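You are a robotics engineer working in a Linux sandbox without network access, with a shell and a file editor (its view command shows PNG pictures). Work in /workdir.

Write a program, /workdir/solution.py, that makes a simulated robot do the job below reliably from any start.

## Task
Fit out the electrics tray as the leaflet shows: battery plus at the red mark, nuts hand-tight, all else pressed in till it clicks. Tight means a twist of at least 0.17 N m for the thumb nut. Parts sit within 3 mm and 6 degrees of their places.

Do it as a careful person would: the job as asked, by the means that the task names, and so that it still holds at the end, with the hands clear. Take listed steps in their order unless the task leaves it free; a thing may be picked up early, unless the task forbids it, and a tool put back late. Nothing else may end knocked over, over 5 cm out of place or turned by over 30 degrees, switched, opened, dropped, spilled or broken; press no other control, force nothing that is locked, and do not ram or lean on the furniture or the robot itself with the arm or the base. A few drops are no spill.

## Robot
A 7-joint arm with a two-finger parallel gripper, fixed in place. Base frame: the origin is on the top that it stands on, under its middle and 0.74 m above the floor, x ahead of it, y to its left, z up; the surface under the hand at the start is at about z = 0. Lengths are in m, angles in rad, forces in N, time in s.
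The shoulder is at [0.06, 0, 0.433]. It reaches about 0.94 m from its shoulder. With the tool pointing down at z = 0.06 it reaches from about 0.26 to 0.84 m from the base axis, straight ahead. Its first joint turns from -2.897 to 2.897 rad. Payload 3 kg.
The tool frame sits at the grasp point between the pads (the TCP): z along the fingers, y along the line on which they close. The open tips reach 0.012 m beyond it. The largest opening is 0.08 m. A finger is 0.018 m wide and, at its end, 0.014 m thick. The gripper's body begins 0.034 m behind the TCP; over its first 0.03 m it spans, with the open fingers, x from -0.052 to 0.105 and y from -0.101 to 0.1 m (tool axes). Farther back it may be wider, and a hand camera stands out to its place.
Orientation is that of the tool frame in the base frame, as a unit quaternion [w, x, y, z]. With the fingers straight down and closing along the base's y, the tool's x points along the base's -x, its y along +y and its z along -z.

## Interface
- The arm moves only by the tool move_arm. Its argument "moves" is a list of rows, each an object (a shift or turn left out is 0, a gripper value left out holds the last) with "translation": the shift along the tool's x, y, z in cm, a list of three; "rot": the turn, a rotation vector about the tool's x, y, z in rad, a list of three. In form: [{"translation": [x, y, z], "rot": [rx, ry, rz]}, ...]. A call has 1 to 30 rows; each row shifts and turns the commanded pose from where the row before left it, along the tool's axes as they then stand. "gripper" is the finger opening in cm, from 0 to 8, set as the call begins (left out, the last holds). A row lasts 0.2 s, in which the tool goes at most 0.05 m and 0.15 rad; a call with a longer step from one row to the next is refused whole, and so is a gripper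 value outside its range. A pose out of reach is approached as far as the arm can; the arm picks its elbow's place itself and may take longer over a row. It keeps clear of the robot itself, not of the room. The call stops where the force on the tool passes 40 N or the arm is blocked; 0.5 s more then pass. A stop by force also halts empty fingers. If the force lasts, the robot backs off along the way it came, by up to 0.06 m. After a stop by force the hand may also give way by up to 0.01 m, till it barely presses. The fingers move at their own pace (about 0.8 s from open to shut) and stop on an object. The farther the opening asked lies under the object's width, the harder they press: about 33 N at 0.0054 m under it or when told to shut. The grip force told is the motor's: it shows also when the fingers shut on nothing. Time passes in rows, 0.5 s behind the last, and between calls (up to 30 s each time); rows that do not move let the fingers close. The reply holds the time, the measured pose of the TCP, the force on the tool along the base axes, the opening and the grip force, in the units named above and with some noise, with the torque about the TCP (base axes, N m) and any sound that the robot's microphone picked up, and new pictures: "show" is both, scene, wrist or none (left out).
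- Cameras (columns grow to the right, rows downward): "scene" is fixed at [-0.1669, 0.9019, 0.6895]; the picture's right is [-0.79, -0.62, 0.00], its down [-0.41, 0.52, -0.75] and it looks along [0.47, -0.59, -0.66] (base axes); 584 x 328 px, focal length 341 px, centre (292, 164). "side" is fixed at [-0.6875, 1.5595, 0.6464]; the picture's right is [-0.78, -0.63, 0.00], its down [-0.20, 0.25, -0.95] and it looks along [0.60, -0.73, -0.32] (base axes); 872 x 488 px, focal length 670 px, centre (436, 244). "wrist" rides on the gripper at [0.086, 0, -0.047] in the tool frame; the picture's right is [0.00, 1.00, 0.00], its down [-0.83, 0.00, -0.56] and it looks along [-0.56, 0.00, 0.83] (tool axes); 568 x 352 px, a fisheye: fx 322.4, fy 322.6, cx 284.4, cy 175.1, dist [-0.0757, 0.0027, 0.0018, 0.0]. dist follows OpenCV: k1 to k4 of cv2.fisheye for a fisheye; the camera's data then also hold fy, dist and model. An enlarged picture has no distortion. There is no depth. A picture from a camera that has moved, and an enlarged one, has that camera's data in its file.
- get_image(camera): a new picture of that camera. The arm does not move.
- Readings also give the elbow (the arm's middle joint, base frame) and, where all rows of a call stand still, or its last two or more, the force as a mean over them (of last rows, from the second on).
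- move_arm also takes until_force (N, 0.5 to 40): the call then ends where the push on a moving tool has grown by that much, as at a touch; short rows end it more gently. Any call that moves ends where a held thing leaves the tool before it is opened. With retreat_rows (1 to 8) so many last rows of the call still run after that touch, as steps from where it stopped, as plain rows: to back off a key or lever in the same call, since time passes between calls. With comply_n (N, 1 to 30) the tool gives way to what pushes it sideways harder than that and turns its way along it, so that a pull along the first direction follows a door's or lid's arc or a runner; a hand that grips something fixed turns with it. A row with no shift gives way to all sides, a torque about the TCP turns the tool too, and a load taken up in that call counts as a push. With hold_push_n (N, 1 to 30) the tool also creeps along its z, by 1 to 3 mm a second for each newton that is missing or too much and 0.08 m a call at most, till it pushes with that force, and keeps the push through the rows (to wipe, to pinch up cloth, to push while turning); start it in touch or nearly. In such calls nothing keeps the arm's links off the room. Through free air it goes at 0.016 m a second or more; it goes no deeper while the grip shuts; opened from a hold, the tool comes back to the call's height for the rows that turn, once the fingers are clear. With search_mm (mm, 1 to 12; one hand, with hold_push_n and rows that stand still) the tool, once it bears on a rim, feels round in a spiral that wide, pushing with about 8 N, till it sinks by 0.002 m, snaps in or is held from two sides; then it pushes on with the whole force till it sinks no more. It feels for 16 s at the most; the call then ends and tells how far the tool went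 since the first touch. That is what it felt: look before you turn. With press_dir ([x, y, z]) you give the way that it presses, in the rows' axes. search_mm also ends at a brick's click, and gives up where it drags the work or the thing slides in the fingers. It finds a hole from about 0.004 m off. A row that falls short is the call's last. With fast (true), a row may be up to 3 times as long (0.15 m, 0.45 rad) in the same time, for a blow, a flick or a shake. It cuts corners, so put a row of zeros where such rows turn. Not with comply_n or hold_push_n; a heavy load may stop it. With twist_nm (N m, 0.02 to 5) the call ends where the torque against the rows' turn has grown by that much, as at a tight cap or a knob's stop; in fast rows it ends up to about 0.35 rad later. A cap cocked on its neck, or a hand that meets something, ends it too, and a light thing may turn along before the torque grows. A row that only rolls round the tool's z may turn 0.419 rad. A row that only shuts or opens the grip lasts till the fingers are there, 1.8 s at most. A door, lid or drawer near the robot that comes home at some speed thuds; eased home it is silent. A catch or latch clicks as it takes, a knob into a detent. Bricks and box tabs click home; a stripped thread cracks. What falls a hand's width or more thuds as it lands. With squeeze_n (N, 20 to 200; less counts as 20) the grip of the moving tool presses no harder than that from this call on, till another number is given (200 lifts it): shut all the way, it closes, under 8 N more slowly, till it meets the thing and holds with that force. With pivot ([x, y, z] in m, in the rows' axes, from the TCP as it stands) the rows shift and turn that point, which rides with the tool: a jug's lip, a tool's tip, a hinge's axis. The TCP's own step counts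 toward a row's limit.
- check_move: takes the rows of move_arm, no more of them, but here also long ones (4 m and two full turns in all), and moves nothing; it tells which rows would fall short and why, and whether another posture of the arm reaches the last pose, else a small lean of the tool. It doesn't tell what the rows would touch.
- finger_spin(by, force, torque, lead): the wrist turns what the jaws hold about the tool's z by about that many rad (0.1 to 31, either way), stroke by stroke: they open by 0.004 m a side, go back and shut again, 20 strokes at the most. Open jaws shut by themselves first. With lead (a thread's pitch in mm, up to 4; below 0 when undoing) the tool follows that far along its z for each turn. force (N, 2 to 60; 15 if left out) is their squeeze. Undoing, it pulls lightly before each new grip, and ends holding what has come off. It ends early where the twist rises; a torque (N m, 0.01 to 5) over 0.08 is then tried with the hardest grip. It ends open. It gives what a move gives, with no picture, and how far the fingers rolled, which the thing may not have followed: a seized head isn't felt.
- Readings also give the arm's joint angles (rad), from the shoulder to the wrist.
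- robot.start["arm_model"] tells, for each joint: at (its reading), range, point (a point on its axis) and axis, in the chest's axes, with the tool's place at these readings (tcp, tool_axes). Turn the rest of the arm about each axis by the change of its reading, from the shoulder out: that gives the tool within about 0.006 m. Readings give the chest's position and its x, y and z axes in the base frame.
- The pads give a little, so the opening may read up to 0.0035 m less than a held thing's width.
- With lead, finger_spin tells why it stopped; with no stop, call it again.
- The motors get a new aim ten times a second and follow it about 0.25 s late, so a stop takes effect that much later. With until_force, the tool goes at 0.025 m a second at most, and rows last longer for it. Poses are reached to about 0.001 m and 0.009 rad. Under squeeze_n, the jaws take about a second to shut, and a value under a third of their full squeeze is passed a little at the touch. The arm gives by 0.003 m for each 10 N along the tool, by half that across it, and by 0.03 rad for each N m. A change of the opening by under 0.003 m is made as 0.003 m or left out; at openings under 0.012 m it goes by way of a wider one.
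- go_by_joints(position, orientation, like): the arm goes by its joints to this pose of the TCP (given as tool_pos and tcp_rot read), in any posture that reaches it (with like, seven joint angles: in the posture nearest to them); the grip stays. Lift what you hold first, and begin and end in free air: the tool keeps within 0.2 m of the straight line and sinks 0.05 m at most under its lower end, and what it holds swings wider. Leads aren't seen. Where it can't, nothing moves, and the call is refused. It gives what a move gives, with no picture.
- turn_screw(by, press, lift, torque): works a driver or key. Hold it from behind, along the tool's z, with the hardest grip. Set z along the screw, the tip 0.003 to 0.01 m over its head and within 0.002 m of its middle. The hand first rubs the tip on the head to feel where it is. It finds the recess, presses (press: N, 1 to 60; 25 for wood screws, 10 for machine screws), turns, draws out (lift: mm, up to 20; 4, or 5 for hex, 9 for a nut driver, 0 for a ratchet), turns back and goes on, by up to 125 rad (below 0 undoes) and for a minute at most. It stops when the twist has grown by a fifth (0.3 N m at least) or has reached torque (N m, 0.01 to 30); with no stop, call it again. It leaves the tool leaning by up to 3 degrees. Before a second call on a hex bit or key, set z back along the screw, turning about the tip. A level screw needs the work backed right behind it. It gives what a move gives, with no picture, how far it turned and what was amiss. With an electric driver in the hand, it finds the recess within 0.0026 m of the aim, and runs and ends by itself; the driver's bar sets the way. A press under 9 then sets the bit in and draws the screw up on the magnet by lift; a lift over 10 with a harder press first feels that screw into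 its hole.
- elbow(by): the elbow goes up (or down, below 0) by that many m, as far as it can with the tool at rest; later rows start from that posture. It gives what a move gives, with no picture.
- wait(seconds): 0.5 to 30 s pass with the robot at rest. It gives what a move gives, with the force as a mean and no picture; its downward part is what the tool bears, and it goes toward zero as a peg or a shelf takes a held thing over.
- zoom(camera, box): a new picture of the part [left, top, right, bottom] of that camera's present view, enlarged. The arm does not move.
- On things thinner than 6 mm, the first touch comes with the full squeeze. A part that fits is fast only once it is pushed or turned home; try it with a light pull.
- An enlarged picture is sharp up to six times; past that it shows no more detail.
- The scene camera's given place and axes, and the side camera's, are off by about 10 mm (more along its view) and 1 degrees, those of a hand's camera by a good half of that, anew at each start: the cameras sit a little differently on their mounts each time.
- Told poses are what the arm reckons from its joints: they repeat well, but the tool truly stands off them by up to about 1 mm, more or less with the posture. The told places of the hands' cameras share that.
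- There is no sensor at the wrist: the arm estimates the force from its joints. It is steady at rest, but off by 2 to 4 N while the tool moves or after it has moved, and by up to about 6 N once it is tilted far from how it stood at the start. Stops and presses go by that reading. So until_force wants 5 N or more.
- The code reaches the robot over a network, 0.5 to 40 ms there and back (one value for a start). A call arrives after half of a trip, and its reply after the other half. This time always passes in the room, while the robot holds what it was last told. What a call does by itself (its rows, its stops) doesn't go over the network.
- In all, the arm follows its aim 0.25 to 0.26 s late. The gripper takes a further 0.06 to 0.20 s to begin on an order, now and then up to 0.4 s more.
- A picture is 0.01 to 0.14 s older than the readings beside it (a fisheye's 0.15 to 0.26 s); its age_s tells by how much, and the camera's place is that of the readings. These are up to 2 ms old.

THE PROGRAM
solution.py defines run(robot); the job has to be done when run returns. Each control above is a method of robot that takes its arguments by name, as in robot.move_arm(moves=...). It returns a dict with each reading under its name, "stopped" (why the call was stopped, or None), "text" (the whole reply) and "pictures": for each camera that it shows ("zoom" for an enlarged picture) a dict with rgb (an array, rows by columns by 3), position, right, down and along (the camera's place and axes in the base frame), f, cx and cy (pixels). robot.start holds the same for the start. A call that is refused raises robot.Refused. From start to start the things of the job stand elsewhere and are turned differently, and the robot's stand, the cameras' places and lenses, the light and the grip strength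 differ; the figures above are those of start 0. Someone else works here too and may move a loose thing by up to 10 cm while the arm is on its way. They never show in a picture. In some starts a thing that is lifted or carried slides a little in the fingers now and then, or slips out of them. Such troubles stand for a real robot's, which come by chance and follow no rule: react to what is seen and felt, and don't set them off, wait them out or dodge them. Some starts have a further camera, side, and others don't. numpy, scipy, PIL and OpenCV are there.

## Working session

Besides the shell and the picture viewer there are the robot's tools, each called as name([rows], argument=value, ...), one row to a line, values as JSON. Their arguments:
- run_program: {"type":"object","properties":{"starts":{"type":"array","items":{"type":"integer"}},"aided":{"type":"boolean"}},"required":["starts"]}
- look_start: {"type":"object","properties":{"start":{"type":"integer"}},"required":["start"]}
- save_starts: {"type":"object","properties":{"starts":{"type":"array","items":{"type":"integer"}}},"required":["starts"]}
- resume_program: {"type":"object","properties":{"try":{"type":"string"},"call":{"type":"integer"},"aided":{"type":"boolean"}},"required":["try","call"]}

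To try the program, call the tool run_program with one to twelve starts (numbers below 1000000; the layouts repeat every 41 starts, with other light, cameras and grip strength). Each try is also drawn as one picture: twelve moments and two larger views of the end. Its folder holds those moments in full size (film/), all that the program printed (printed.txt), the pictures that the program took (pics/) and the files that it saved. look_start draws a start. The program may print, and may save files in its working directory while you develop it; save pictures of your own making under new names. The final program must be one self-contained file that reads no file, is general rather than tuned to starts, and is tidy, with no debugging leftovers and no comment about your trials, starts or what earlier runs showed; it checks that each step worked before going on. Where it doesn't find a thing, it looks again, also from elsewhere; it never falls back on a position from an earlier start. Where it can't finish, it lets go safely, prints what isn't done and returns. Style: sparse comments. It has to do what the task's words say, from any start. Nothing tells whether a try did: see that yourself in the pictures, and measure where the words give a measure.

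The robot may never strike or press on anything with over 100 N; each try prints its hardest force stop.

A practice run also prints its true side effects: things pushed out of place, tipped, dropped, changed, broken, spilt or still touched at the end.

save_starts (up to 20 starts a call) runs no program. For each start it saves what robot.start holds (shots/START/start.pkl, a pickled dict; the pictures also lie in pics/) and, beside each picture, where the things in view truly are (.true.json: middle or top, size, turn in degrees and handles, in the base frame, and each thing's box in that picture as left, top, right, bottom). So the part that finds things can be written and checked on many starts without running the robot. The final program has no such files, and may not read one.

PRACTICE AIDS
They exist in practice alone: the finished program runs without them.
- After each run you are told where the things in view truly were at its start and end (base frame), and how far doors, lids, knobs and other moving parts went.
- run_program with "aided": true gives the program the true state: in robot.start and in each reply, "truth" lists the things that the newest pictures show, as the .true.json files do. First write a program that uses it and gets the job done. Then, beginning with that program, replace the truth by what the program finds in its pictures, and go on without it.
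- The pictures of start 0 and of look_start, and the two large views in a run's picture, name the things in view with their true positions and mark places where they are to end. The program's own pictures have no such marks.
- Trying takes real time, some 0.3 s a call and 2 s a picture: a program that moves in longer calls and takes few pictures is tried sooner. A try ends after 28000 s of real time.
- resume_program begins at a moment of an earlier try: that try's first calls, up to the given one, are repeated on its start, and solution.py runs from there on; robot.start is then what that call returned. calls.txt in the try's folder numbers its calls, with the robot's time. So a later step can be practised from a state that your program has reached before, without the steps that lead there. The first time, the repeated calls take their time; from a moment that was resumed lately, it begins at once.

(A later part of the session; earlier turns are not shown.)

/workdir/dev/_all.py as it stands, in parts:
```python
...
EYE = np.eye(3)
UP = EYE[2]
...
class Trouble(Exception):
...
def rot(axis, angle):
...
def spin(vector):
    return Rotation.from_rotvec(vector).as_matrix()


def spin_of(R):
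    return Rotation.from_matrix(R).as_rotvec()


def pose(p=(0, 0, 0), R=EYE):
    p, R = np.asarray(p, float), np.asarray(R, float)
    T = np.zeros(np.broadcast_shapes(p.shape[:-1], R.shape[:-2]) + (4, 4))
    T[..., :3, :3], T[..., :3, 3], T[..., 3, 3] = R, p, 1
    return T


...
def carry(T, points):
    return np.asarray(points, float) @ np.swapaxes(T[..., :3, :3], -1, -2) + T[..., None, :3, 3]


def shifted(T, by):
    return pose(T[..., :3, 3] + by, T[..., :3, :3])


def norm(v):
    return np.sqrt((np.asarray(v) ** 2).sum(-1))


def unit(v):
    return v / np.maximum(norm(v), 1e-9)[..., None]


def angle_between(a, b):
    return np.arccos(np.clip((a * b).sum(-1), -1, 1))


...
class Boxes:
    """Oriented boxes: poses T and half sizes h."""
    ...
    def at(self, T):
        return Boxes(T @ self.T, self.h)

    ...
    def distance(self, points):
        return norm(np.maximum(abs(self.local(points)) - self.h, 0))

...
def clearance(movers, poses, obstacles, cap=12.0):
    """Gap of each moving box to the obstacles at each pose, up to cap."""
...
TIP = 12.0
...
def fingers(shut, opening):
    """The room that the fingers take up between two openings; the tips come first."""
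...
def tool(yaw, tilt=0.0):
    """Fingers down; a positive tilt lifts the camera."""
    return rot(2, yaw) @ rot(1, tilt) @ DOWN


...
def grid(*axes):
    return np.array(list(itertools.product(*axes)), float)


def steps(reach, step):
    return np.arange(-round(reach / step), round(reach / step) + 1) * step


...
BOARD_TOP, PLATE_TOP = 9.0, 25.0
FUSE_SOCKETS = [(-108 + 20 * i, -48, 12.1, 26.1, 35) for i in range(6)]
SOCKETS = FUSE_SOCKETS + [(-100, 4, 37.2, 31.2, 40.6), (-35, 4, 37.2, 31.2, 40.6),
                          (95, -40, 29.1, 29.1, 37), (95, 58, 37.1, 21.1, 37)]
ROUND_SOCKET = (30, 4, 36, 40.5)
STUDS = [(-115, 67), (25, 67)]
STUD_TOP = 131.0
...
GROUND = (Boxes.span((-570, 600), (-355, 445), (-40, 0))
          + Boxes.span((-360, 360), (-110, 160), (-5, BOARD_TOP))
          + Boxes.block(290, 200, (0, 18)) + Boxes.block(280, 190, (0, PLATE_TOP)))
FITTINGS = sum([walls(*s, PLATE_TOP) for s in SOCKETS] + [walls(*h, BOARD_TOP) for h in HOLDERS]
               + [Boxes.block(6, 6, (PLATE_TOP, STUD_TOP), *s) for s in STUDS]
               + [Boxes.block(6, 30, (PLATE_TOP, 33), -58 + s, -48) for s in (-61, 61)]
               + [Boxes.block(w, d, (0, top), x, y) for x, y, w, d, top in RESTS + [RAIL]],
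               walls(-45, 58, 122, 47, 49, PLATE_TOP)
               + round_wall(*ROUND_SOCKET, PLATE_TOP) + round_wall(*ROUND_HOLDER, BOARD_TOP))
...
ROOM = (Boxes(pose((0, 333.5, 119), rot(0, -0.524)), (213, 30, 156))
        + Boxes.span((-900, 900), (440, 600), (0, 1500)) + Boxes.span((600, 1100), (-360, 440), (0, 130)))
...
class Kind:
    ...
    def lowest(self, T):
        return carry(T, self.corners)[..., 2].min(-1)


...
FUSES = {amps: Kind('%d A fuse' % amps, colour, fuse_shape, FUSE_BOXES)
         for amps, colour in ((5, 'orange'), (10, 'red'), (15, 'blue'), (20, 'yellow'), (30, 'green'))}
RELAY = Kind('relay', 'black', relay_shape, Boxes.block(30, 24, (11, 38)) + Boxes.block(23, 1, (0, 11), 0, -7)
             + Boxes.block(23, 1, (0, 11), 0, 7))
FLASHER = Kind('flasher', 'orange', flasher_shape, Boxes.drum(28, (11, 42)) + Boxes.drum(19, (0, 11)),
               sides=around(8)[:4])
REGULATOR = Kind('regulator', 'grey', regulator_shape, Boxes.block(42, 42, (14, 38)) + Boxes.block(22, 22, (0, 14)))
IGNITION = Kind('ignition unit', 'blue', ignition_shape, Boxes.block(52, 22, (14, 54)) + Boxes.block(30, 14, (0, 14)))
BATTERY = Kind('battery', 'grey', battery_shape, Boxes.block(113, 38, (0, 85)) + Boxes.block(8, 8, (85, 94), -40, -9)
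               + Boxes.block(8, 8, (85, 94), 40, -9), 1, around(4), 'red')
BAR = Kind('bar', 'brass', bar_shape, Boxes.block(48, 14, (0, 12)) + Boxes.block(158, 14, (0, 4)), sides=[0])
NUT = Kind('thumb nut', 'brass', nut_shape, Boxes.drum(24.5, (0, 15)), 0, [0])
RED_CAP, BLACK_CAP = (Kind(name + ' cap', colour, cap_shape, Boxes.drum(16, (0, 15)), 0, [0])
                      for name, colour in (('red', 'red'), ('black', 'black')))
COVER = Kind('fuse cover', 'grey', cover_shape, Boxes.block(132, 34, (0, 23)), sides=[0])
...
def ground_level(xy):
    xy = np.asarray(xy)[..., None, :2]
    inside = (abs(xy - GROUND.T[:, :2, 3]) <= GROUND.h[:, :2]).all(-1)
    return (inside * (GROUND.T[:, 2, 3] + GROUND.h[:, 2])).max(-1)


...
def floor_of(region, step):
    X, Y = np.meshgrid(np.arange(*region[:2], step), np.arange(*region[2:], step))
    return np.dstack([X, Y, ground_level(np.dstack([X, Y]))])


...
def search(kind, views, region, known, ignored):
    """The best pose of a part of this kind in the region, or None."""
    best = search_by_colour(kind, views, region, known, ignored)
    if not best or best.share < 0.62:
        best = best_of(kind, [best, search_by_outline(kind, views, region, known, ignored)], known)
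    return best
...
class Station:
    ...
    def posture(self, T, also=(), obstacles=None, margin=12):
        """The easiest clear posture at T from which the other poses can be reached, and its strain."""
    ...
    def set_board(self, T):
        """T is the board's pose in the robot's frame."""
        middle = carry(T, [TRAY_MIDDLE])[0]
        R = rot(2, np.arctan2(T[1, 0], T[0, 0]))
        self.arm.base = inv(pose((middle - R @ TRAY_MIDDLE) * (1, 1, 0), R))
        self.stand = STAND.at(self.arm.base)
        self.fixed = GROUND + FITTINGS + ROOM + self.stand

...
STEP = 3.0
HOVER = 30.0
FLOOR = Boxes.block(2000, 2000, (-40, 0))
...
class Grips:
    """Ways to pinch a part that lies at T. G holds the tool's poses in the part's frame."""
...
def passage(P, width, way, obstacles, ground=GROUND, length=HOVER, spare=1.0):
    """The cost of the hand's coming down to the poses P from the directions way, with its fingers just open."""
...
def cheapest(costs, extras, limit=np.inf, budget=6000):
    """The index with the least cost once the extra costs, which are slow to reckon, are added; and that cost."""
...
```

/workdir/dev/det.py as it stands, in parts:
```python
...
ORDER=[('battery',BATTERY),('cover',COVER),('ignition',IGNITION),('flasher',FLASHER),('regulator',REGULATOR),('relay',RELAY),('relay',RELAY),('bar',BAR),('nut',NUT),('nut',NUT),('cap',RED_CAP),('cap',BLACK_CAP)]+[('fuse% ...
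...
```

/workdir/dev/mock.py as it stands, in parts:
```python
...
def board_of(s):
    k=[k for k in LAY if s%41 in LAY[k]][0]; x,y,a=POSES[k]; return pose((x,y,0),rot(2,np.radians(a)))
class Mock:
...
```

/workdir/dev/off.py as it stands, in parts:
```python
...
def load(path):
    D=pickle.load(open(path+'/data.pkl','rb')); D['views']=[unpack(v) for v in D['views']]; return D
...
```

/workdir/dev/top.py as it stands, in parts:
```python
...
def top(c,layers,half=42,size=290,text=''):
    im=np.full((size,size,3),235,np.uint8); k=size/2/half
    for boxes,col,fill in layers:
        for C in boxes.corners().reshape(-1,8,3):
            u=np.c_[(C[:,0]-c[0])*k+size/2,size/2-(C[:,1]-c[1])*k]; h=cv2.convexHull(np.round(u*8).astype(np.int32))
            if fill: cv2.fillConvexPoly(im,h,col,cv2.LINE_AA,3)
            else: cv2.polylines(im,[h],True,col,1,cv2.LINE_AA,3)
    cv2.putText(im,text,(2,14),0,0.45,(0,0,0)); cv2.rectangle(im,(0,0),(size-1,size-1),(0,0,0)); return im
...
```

View /workdir/viz/a.png

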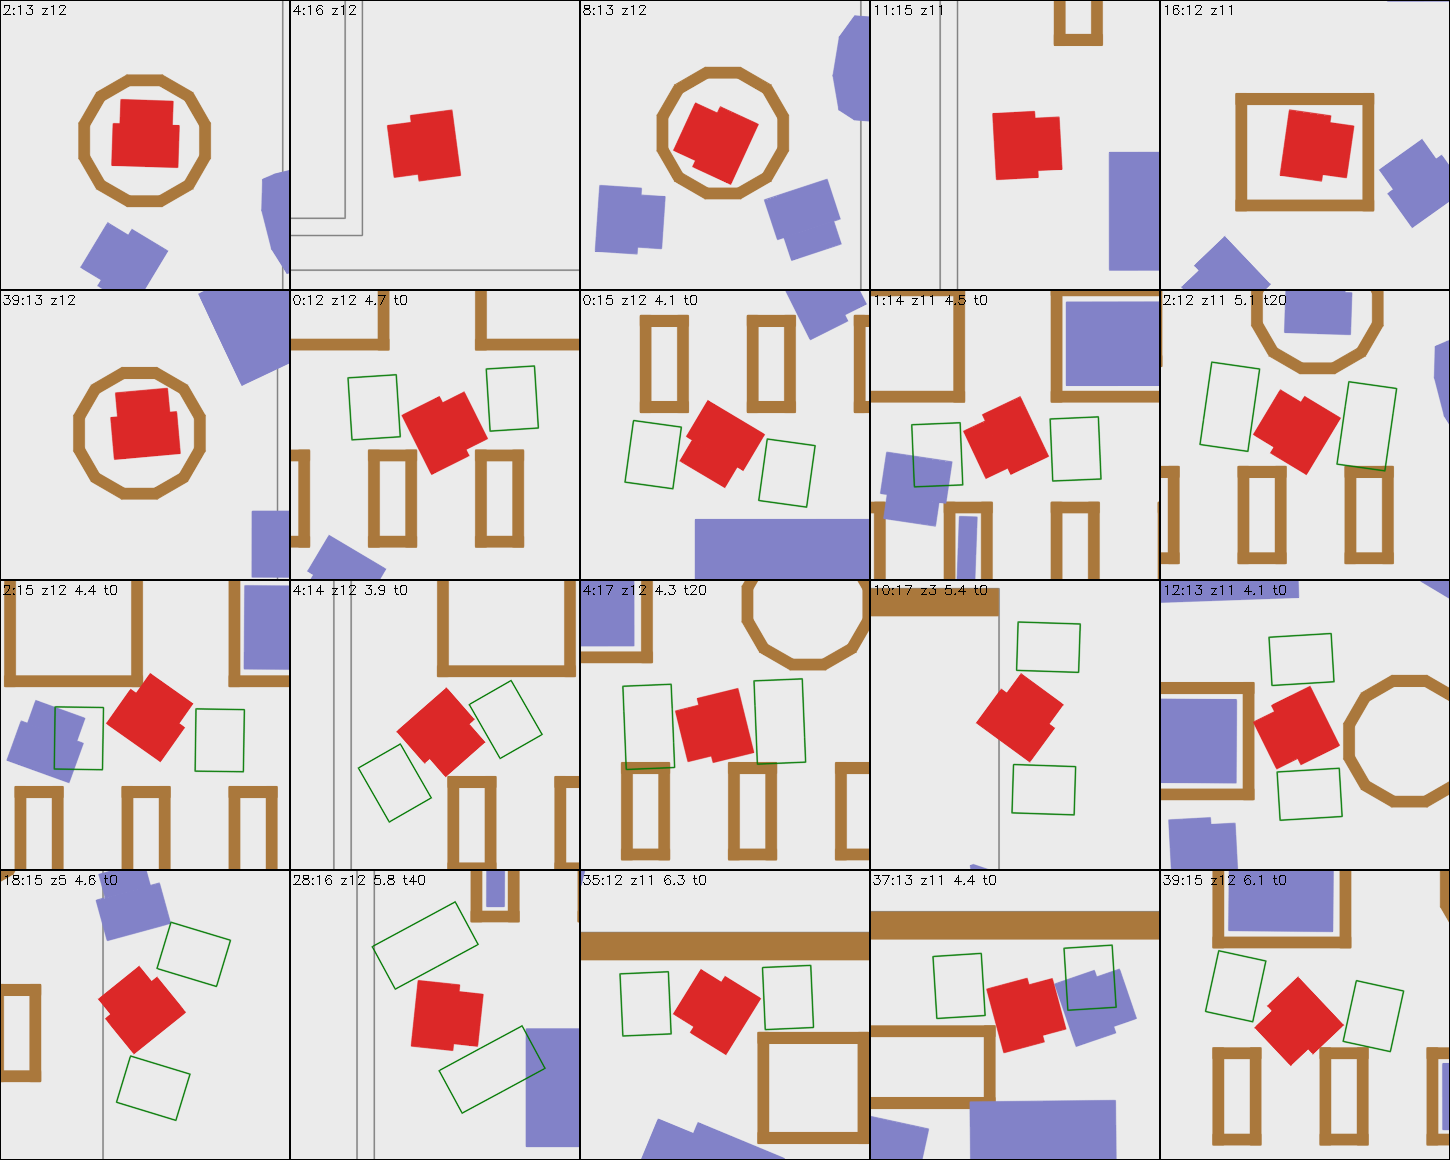

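```bash
cd /workdir
cat > src/62_planner.py <<'E'


class Seat:
    """A place on the tray. The part is clear of it with its foot above entry, and may be let go up to lift early."""

    def __init__(self, kind, x, y, foot, entry, lift=0.0):
        self.kind, self.T, self.entry, self.lift = kind, pose((x, y, foot)), entry, lift
        self.plug = lift > 0
        self.part = None

    def poses(self):
        """Poses in which to let go of the part, and their costs."""
        kind = self.kind
        leans = (0, 0.1, -0.1, 0.2, -0.2) if kind in FUSES.values() else [0]
        yaw, lift, lean = grid(around(24 if kind.round else kind.fold), np.unique(np.linspace(0, self.lift, 4)), leans).T
        T = pose(self.T[:3, 3] + np.outer(lift, UP), rot(2, yaw) @ rot(1, lean))
        cost = 0.4 * (lift > 0) + 0.15 * lift + 30 * lean ** 2 + 3 * abs(lean)
        keep = (lean == 0) | (lift > 3.5)
        return T[keep], cost[keep]

    def miss(self, T):
        """How far a part at T is from sitting here: sideways, upwards and by turn."""
        d = T[:3, 3] - self.T[:3, 3]
        turns = [angle_between(T[:3, 2], UP)]
        if not self.kind.round:
            turns = [norm(spin_of(rot(2, yaw) @ T[:3, :3])) for yaw in around(self.kind.fold)]
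        return norm(d[:2]), d[2], min(turns)


class Part:
    def __init__(self, kind):
        self.kind, self.T, self.resting, self.seat = kind, None, True, None
        self.moves = 0
        self.failed = []


class Plan:
    """A pinch (the tool at P, coming from the direction way) and where it takes the part; or a shove."""

    def __init__(self, cost=np.inf, **details):
        self.cost = cost
        self.__dict__.update(details)


def rest_poses(kind, G, upright):
    """For each grip, the ways to set the part on a floor, and how far each is from ready to be fitted."""
    ups = np.r_[EYE, -EYE[:2]] * np.ones((len(G), 1, 1))
    if kind.round:
        across = unit(np.cross(G[:, :3, 1], UP) + 1e-6 * G[:, :3, 0] * (1, 1, 0))
        ups = np.stack([across, -across, ups[:, 2]], 1)
    left = np.where(ups[..., 2] > 0.5, 0.0, STEP + 1)
    if kind in FUSES.values():
        left = np.where(abs(ups[..., 0]) > 0.5, 2.0, np.where(ups[..., 2] > 0.5, 6.0, np.inf))
    elif kind is NUT:
        ups, left = np.c_[ups.transpose(0, 2, 1), -ups[:, 2, :, None]].transpose(0, 2, 1), np.c_[left, 0 * left[:, 0]]
    axis = np.cross(ups, UP) + 1e-9 * EYE[0]
    R = spin((unit(axis) * angle_between(ups, UP)[..., None]).reshape(-1, 3))
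    T = pose(R=R)
    T = shifted(T, -kind.middle(T) * (1, 1, 0) - np.outer(kind.lowest(T), UP))
    left = np.where(upright & (left > left.min(1, keepdims=True)), np.inf, left)
    return T.reshape(len(G), -1, 4, 4), left


class Planner(Station):
    def __init__(self, robot):
        super().__init__(robot)
        self.parts = []
        self.strains = {}

    def boxes(self, *without):
        return sum([p.kind.boxes.at(p.T) for p in self.parts if p.T is not None and p not in without], Boxes())

    def around(self, *without):
        return FITTINGS + ROOM + self.stand + self.boxes(*without)

    def strain(self, P, way=UP):
        key = (*np.round(P[:3, 3] / 20), *np.round(P[:3, 1:3].ravel() * 14), *np.round(way * 3))
        if key not in self.strains:
            self.strains[key] = self.posture(P, [shifted(P, way * HOVER)], self.fixed)[1]
        return self.strains[key]

    def choose(self, part, T, grips, ends, prior, end_cost, end_strain, limit, without):
        """The best pairing of a grip with one of the part's poses at the end; prior has a cost for each pairing."""
        kind, P, obstacles = part.kind, T @ grips.G, self.around(part, *without)
        costs, ways = np.full(len(P), np.nan), np.tile(UP, (len(P), 1))
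        pinned = clearance(kind.boxes, shifted(T, np.outer((0, 6, 14, 24), UP)), obstacles).min(1)
        doubt = 3.0 * (pinned[1:].min() < min(pinned[0], 0) - 1.5) + np.zeros(len(P))
        for failed in part.failed:
            doubt += 2.5 * (abs(P - failed)[:, :3, 1:3].max((1, 2)) < 0.2) * (norm(P[:, :3, 3] - failed[:3, 3]) < 6)

        def pick_cost(index):
            index = index // prior.shape[1]
            new = np.unique(index[np.isnan(costs[index])])
            costs[new] = passage(P[new], grips.width[new], UP, obstacles)
            new = new[(costs[new] > 1.5) & (P[new, 2, 2] > -0.95)]
            along = passage(P[new], grips.width[new], -P[new, :3, 2], obstacles) + 0.7
            new, along = new[along < costs[new]], along[along < costs[new]]
            costs[new], ways[new] = along, -P[new, :3, 2]
            return costs[index]

        def tools(index):
            i, j = np.divmod(index, prior.shape[1])
            return ends[i, j] @ grips.G[i], grips.width[i]

        def strain(index):
            i = index // prior.shape[1]
            return self.strain(P[i], ways[i]) + end_strain(tools(index)[0])

        best, cost = cheapest((prior + (grips.cost + doubt)[:, None]).ravel(),
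                              [pick_cost, lambda index: end_cost(*tools(index)), strain], limit)
        if best is None:
            return Plan()
        i, j = divmod(best, prior.shape[1])
        return Plan(cost, part=part, P=P[i], G=grips.G[i], width=grips.width[i], way=ways[i], flush=grips.flush[i],
                    end=ends[i, j], seat=None, push=None)

    def seat_costs(self, part, seat, G, without=()):
        """The poses to let go in at the seat; their first cost with each grip; and the slower cost of the room there."""
        ends, cost = seat.poses()
        tilt = np.arccos(np.clip(-ends[:, 2, :3] @ G[:, :3, 2].T, -1, 1)).T
        off = norm(G[:, :2, 3])[:, None]
        prior = cost + np.where(tilt < (1.1 if seat.plug else 0.8), tilt * (1.5 if seat.lift > 5 else 4.5), np.inf)
        if seat.kind is NUT:
            prior = np.where(tilt < 0.1, prior + off, np.inf)
        obstacles = self.around(part, *without)

        def room(P, width):
            return passage(P, np.maximum(width, 11), UP, obstacles, length=seat.entry + 12 - seat.T[2, 3])

        return np.broadcast_to(ends, (len(G),) + ends.shape), prior, room

    def floor_costs(self, part, G, upright=False):
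        ends, left = rest_poses(part.kind, G, upright)
        tilt = np.arccos(np.clip(-(ends[..., 2, :3] * G[:, None, :3, 2]).sum(-1), -1, 1))
        prior = np.where(tilt < 1.06, STEP + left * (1 + 0.5 * part.moves) + 0.4 * tilt ** 2, np.inf)
        return ends, prior, lambda P, width: passage(shifted(P, UP * 0.4), width, UP, Boxes(), FLOOR, 0)

    def pinch(self, part, T, seat, without=(), limit=25.0, skew=True):
        """The best way to take the part from T to the seat, or to a free spot where that is easier."""
        best = Plan(limit)
        for skewed in (False, True)[:1 + skew]:
            if skewed and best.cost < STEP + 5:
                break
            grips = Grips(part.kind, T, skewed)
            if not len(grips.G):
                continue
            direct = seat and (not skewed or seat.kind is COVER)
            for to_seat in (True, False)[not direct:]:
                costs = self.seat_costs(part, seat, grips.G, without) if to_seat else self.floor_costs(part, grips.G)
                plan = self.choose(part, T, grips, *costs, self.strain if to_seat else lambda P: 0.3,
                                   min(best.cost, 12) if to_seat else best.cost, without)
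                if plan.cost < best.cost:
                    best, plan.seat = plan, seat if to_seat else None
        return best if best.cost < limit else Plan()

    def free_spot(self, part, end, G, width, start, seat):
        """Where to set down the part, which end gives on a floor, so that the next step is easy."""
        kind = part.kind
        spots = floor_of((-440, 460, -260, 200), 20).reshape(-1, 3)
        size = norm(carry(end, kind.corners)[:, :2]).max()
        edge = rot(2, around(8))[:, :, 0] * (size + 10)
        flat = (ground_level(spots[:, None] + edge) == spots[:, 2:]).all(1)
        obstacles = self.around(part)
        room = obstacles.distance(spots + UP * 8).min(1) - size
        reach = norm(spots[:, :2] - self.arm.base[:2, 3])
        way = norm(spots - start) + (norm(spots - seat.T[:3, 3]) if seat else 0)
        cost = 20 / np.clip(room, 1, 70) + ((reach - 510) / 150) ** 2 + way / 500 + 0.5 * (spots[:, 2] == PLATE_TOP)
        cost[~flat | (room < 18)] = np.inf
        if not seat:
            cost += 3 * (spots[:, 2] == PLATE_TOP) + 3 * (norm(spots - start) < 110)
        tried = []
        while len(tried) < 14 and cost.min() < np.inf:
            tried.append((spots[cost.argmin()], cost.min()))
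            cost[norm(spots - tried[-1][0]) < 55] = np.inf
        T = np.concatenate([pose(spot, rot(2, around(16))) @ end for spot, _ in tried])
        cost = np.repeat([c for _, c in tried], 16) + passage(shifted(T @ G, UP * 0.4), width, UP, obstacles, spare=3)
        best, least, looked = None, np.inf, 0
        cost += [self.strain(P) if c < np.inf else 0 for P, c in zip(T @ G, cost)]
        while looked < 10 and cost.min() + 2 < least and not (looked > 2 and best is not None):
            i = cost.argmin()
            total = cost[i] + (self.pinch(part, T[i], seat, skew=False).cost if seat else 0)
            best, least = (T[i], total) if total < least else (best, least)
            cost[i] = np.inf
            cost += 0.5 * (abs(T[:, :3, :3] - T[i, :3, :3]).max((1, 2)) < 0.5) + 0.2 * (norm(T[:, :3, 3] - T[i, :3, 3]) < 40)
            looked += 1
        if best is None:
            raise Trouble('there is no free spot for the ' + kind.name)
        return best

    def shove(self, part, seat, without=(), limit=25.0):
        """The best push with shut fingers that brings the part to where it can be pinched."""
        kind, T = part.kind, part.T
        obstacles, corners = self.around(part, *without), carry(T, kind.corners)
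        low, middle = corners[:, 2].min(), kind.middle(T)
        level = T[:3, abs(T[2, :3]).argmin()]
        best = Plan(limit)
        for heading in np.arctan2(level[1], level[0]) + around(4 if kind.radius > 40 else 8):
            d = rot(2, heading)[:, 0]
            far = np.arange(0, 100, 2.0)
            gaps = clearance(kind.boxes, shifted(T, np.outer(far, d) + UP), obstacles + GROUND).min(1)
            free = (gaps > min(gaps[0], 0.9) - 0.5) & (ground_level(middle + np.outer(far + 12, d)) >= low - 2)
            longest = far[np.cumprod(free).sum() - 1]
            yaw, tilt, height = grid(around(4), steps(0.7, 0.175), np.unique(np.minimum((1, 6, 11), np.ptp(corners[:, 2]) - 3.5))).T
            R = tool(heading + yaw, tilt)
            P = pose(middle * (1, 1, 0) + np.outer(low + height + abs(R[:, 2]) @ (9, 14, TIP), UP), R)
            P = shifted(P, -R[:, :, 2] * (1, 1, 0) * TIP - d * (middle @ d - (corners @ d).min() + 40))
            for _ in range(5):
                P = shifted(P, np.outer(clearance(fingers(0, 0), P, kind.boxes.at(T), 40).min(1) - 2.5, d))
            ways = np.where(tilt[:, None], -R[:, :, 2], UP)
            cost = STEP + 2 + 2 * abs(tilt) + 0.05 * height + passage(P, 0, ways, obstacles, spare=0)
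            done = 0
            for length in sorted({min(v, longest) for v in (12, 22, 34, 48, 66, 90)} - {0, 2, 4}):
                for part_way in np.arange(length + 2.5, done, -8):
                    cost = np.maximum(cost, STEP + 2 + passage(shifted(P, d * part_way), 0, UP, obstacles, length=0, spare=0))
                done = length
                i, total = cheapest(cost, [lambda i: self.strain(P[i], ways[i])], best.cost - 1)
                if i is None:
                    break
                total += length / 40
                total += self.pinch(part, shifted(T, d * length), seat, without, best.cost - total).cost
                if total < best.cost:
                    best = Plan(total, part=part, P=P[i], way=ways[i], push=d * (length + 2.5))
        return best if best.cost < limit else Plan()

    def next_step(self, part, seat, depth=0):
        """What to do next to get the part to the seat or out of the way: this may be to move another part."""
        best = self.pinch(part, part.T, seat)
        if best.cost < 10 + 2 * part.moves:
            return best
        if depth == 0:
            best = min(best, self.shove(part, seat, limit=min(best.cost, 25)), key=lambda plan: plan.cost)
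        sites = [part.kind.middle(part.T)] + ([seat.T[:3, 3]] if seat else [])
        near = [(p.kind.boxes.at(p.T).distance(np.array(sites)).min(), p) for p in self.parts
                if p is not part and p.T is not None and not p.seat]
        near = [p for gap, p in sorted(near, key=lambda item: item[0]) if gap < 130][:5]
        for without in [[p] for p in near] + [near[:n] for n in range(2, len(near) + 1)]:
            limit = min(best.cost, 40) - (STEP + 2) * len(without)
            if depth > 1 or limit < 2 or (len(without) > 1 and best.cost < 20):
                break
            freed = self.pinch(part, part.T, seat, without, limit)
            if depth == 0 and min(best.cost, freed.cost) > 20 and (len(without) == len(near) or without[0] in near[:2]):
                freed = self.shove(part, seat, without, limit)
            if freed.cost < np.inf:
                plan = self.next_step(without[0], None, depth + 1)
                plan.cost = freed.cost + min(plan.cost, plan.cost - 4) + (STEP + 2) * (len(without) - 1) + 2
                best = min(best, plan, key=lambda plan: plan.cost)
        return best


def seats():
    """The leaflet's places in its order."""
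    fuses = [Seat(FUSES[amps], x, y, PLATE_TOP, top, 6) for amps, (x, y, _, _, top) in zip((5, 10, 15, 10, 20, 30), FUSE_SOCKETS)]
    plugs = [Seat(kind, x, y, PLATE_TOP, top, 4.5) for kind, (x, y, *_, top) in
             zip((RELAY, RELAY, FLASHER, REGULATOR, IGNITION), SOCKETS[6:8] + [ROUND_SOCKET] + SOCKETS[8:])]
    return (fuses[::-1] + [Seat(COVER, -58, -48, PLATE_TOP, 44)] + plugs
            + [Seat(BATTERY, -45, 58, PLATE_TOP, 49), Seat(BAR, -45, 67, 110, STUD_TOP)]
            + [Seat(NUT, x, y, 120, STUD_TOP) for x, y in STUDS]
            + [Seat(RED_CAP, -85, 49, 111, 119), Seat(BLACK_CAP, -5, 49, 111, 119)])
E
cd dev; cat > sim.py <<'E'
# planner-only simulation on detected poses
from det import *
def deg(P): return '%+d'%round(np.degrees(np.arccos(np.clip(-P[2,2],-1,1)))*np.sign(P[2,0]+1e-9))
def setup(st):
    S=Planner(Mock(st if os.path.exists('/workdir/shots/%d'%st) else 0)); S.set_board(board_of(st))
    for i,d in enumerate(pickle.load(open('det_%d.pkl'%st,'rb'))):
        p=Part(ORDER[i][1]); p.T=d[1]; S.parts.append(p)
    return S
def simulate(st,only=None):
    S=setup(st); out=[]; t00=time.time(); n=0
    for k,seat in enumerate(seats()):
        cands=[p for p in S.parts if p.kind is seat.kind and not p.seat and p.T is not None]
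        if not cands: continue
        part=cands[0]; log=[]; t0=time.time()
        for step in range(7 if only is None or k in only else 0):
            plan=S.next_step(part,seat)
            if plan.cost==np.inf: log.append('STUCK'); break
            p=plan.part; nm='' if p is part else '[%s]'%p.kind.name[:7]; n+=1
            if plan.push is not None: p.T=shifted(p.T,plan.push-unit(plan.push)*2.5); log.append('%spush%s:%.1f'%(nm,plan.push[:2].round(),plan.cost)); continue
            if plan.seat: log.append('%s>%s%s:%.1f'%(deg(plan.P),deg(plan.end@plan.G),'^%.0f'%(plan.end[2,3]-seat.T[2,3]) if plan.end[2,3]>seat.T[2,3]+.1 else '',plan.cost)); break
            p.moves+=1
            try: T=S.free_spot(p,plan.end,plan.G,plan.width,p.kind.middle(p.T),seat if p is part else None)
            except Trouble: log.append('NOSPOT'); break
            p.T=T; log.append('%s%s%s>%s@%d,%d%s:%.1f'%(nm,'' if plan.flush else '~',deg(plan.P),deg(T@plan.G),*p.kind.middle(T)[:2],'U' if T[2,2]>.9 else 'L',plan.cost))
        part.T=seat.T; part.seat=seat
        if log: out.append('%s %s%s'%(seat.kind.name[:6].strip(),' '.join(log),' (%.0fs)'%(time.time()-t0) if time.time()-t0>8 else ''))
    print(st,'%.0fs'%(time.time()-t00),n,' | '.join(out),flush=True)
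if __name__=='__main__':
    only=None if sys.argv[1]=='all' else list(map(int,sys.argv[1].split(',')))
    for st in sys.argv[2:]: simulate(int(st),only)
E
export OMP_NUM_THREADS=1 OPENBLAS_NUM_THREADS=1; python3 -c "import off"; timeout 500 python3 sim.py all 17 > d1.txt 2>&1 & timeout 500 python3 sim.py all 0; wait; cat d1.txt
```

```text
0 170s 24 30 A f ~+0>+0@-180,-80L:10.4 -30>+48^6:6.6 | 20 A f +0>+0@-160,-140L:5.8 +45>-39^6:4.6 | 10 A f +0>+0@-160,-140L:7.5 +45>-45^6:4.5 | 15 A f STUCK (142s) | 10 A f ~+0>+0@-220,-140L:10.1 +40>-44^6:4.8 | 5 A fu +0>+0:1.1 | fuse c push[-0. 24.]:13.9 +13>+13:6.7 (16s) | relay +0>+0@440,180L:8.5 -30>+60@440,180U:4.5 +0>+0:0.6 | relay +0>+0:0.5 | flashe +0>+0:0.8 | regula +0>+0:0.8 | igniti +15>-42:4.0 | batter +0>+0:1.9 | bar +0>+0:0.9 | thumb +0>+0:0.5 | thumb +0>+0:0.5 | red ca +0>+0:0.9 | black +0>+0:0.9
17 10s 23 30 A f +0>+0:1.3 | 20 A f +0>+0:1.2 | 10 A f +40>-44^6:5.8 | 15 A f -5>-5@-40,-140L:6.7 +45>-45^6:4.6 | 10 A f +25>+25@-100,-140L:6.7 +45>-39^6:4.6 | 5 A fu +15>+15@-100,-140L:6.1 +50>-40^6:4.8 | fuse c +8>+8:3.3 | relay +0>+0@-140,-200L:8.6 +53>-37@-140,-180U:4.6 +0>+0:0.6 | relay +1>+2:1.0 | flashe +53>-37:4.3 | regula +0>+0:0.7 | igniti +45>-45:9.1 | batter +0>+0:1.9 | bar +0>+0:0.9 | thumb +0>+0:0.5 | thumb +0>+0:0.5 | red ca +0>+0:0.9 | black +0>+0:0.9
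```

```bash
cd /workdir; ls; ls src dev; wc -l src/*
```

```text
dev
pics
runs
shots
solution.py
src
start0
viz
dev:
BP.pkl
_all.py
ba.py
ba3.pkl
build.sh
cal_0.pkl
cal_1.pkl
cal_10.pkl
cal_11.pkl
cal_12.pkl
cal_13.pkl
cal_14.pkl
cal_15.pkl
cal_16.pkl
cal_17.pkl
cal_18.pkl
cal_19.pkl
cal_2.pkl
cal_20.pkl
cal_21.pkl
cal_22.pkl
cal_23.pkl
cal_24.pkl
cal_25.pkl
cal_26.pkl
cal_27.pkl
cal_28.pkl
cal_29.pkl
cal_3.pkl
cal_30.pkl
cal_31.pkl
cal_32.pkl
cal_33.pkl
cal_34.pkl
cal_35.pkl
cal_36.pkl
cal_37.pkl
cal_38.pkl
cal_39.pkl
cal_4.pkl
cal_40.pkl
cal_5.pkl
cal_6.pkl
cal_7.pkl
cal_8.pkl
cal_9.pkl
col.pkl
collect.py
d1.txt
d2.txt
det.py
det_0.pkl
det_1.pkl
det_10.pkl
det_11.pkl
det_12.pkl
det_13.pkl
det_14.pkl
det_15.pkl
det_16.pkl
det_17.pkl
det_18.pkl
det_19.pkl
det_2.pkl
det_20.pkl
det_21.pkl
det_22.pkl
det_23.pkl
det_24.pkl
det_25.pkl
det_26.pkl
det_27.pkl
det_28.pkl
det_29.pkl
det_3.pkl
det_30.pkl
det_31.pkl
det_32.pkl
det_33.pkl
det_34.pkl
det_35.pkl
det_36.pkl
det_37.pkl
det_38.pkl
det_39.pkl
det_4.pkl
det_40.pkl
det_5.pkl
det_6.pkl
det_7.pkl
det_8.pkl
det_9.pkl
dims.py
exp0.py
exp_jobs.py
handgrid.py
kin0.py
lib0.py
meas.py
mk.sh
mock.py
off.py
pics3.pkl
rot.py
sheet.py
show.py
sim.py
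stats.py
t1.py
t10.py
t11.py
t12.py
t13.py
t14.py
t15.py
t16.py
t17.py
t18.py
t19.py
t2.py
t20.py
t21.py
t22.py
t3.py
t4.py
t5.py
t6.py
t7.py
t8.py
t9.py
tmp.pkl
top.py
truths.py
util.py
x.py

src:
10_geometry.py
20_arm.py
30_seeing.py
40_bench.py
45_parts.py
47_search.py
50_station.py
60_planning.py
62_planner.py
  172 src/10_geometry.py
  182 src/20_arm.py
  378 src/30_seeing.py
  130 src/40_bench.py
  127 src/45_parts.py
  182 src/47_search.py
  237 src/50_station.py
  121 src/60_planning.py
  258 src/62_planner.py
 1787 total
```

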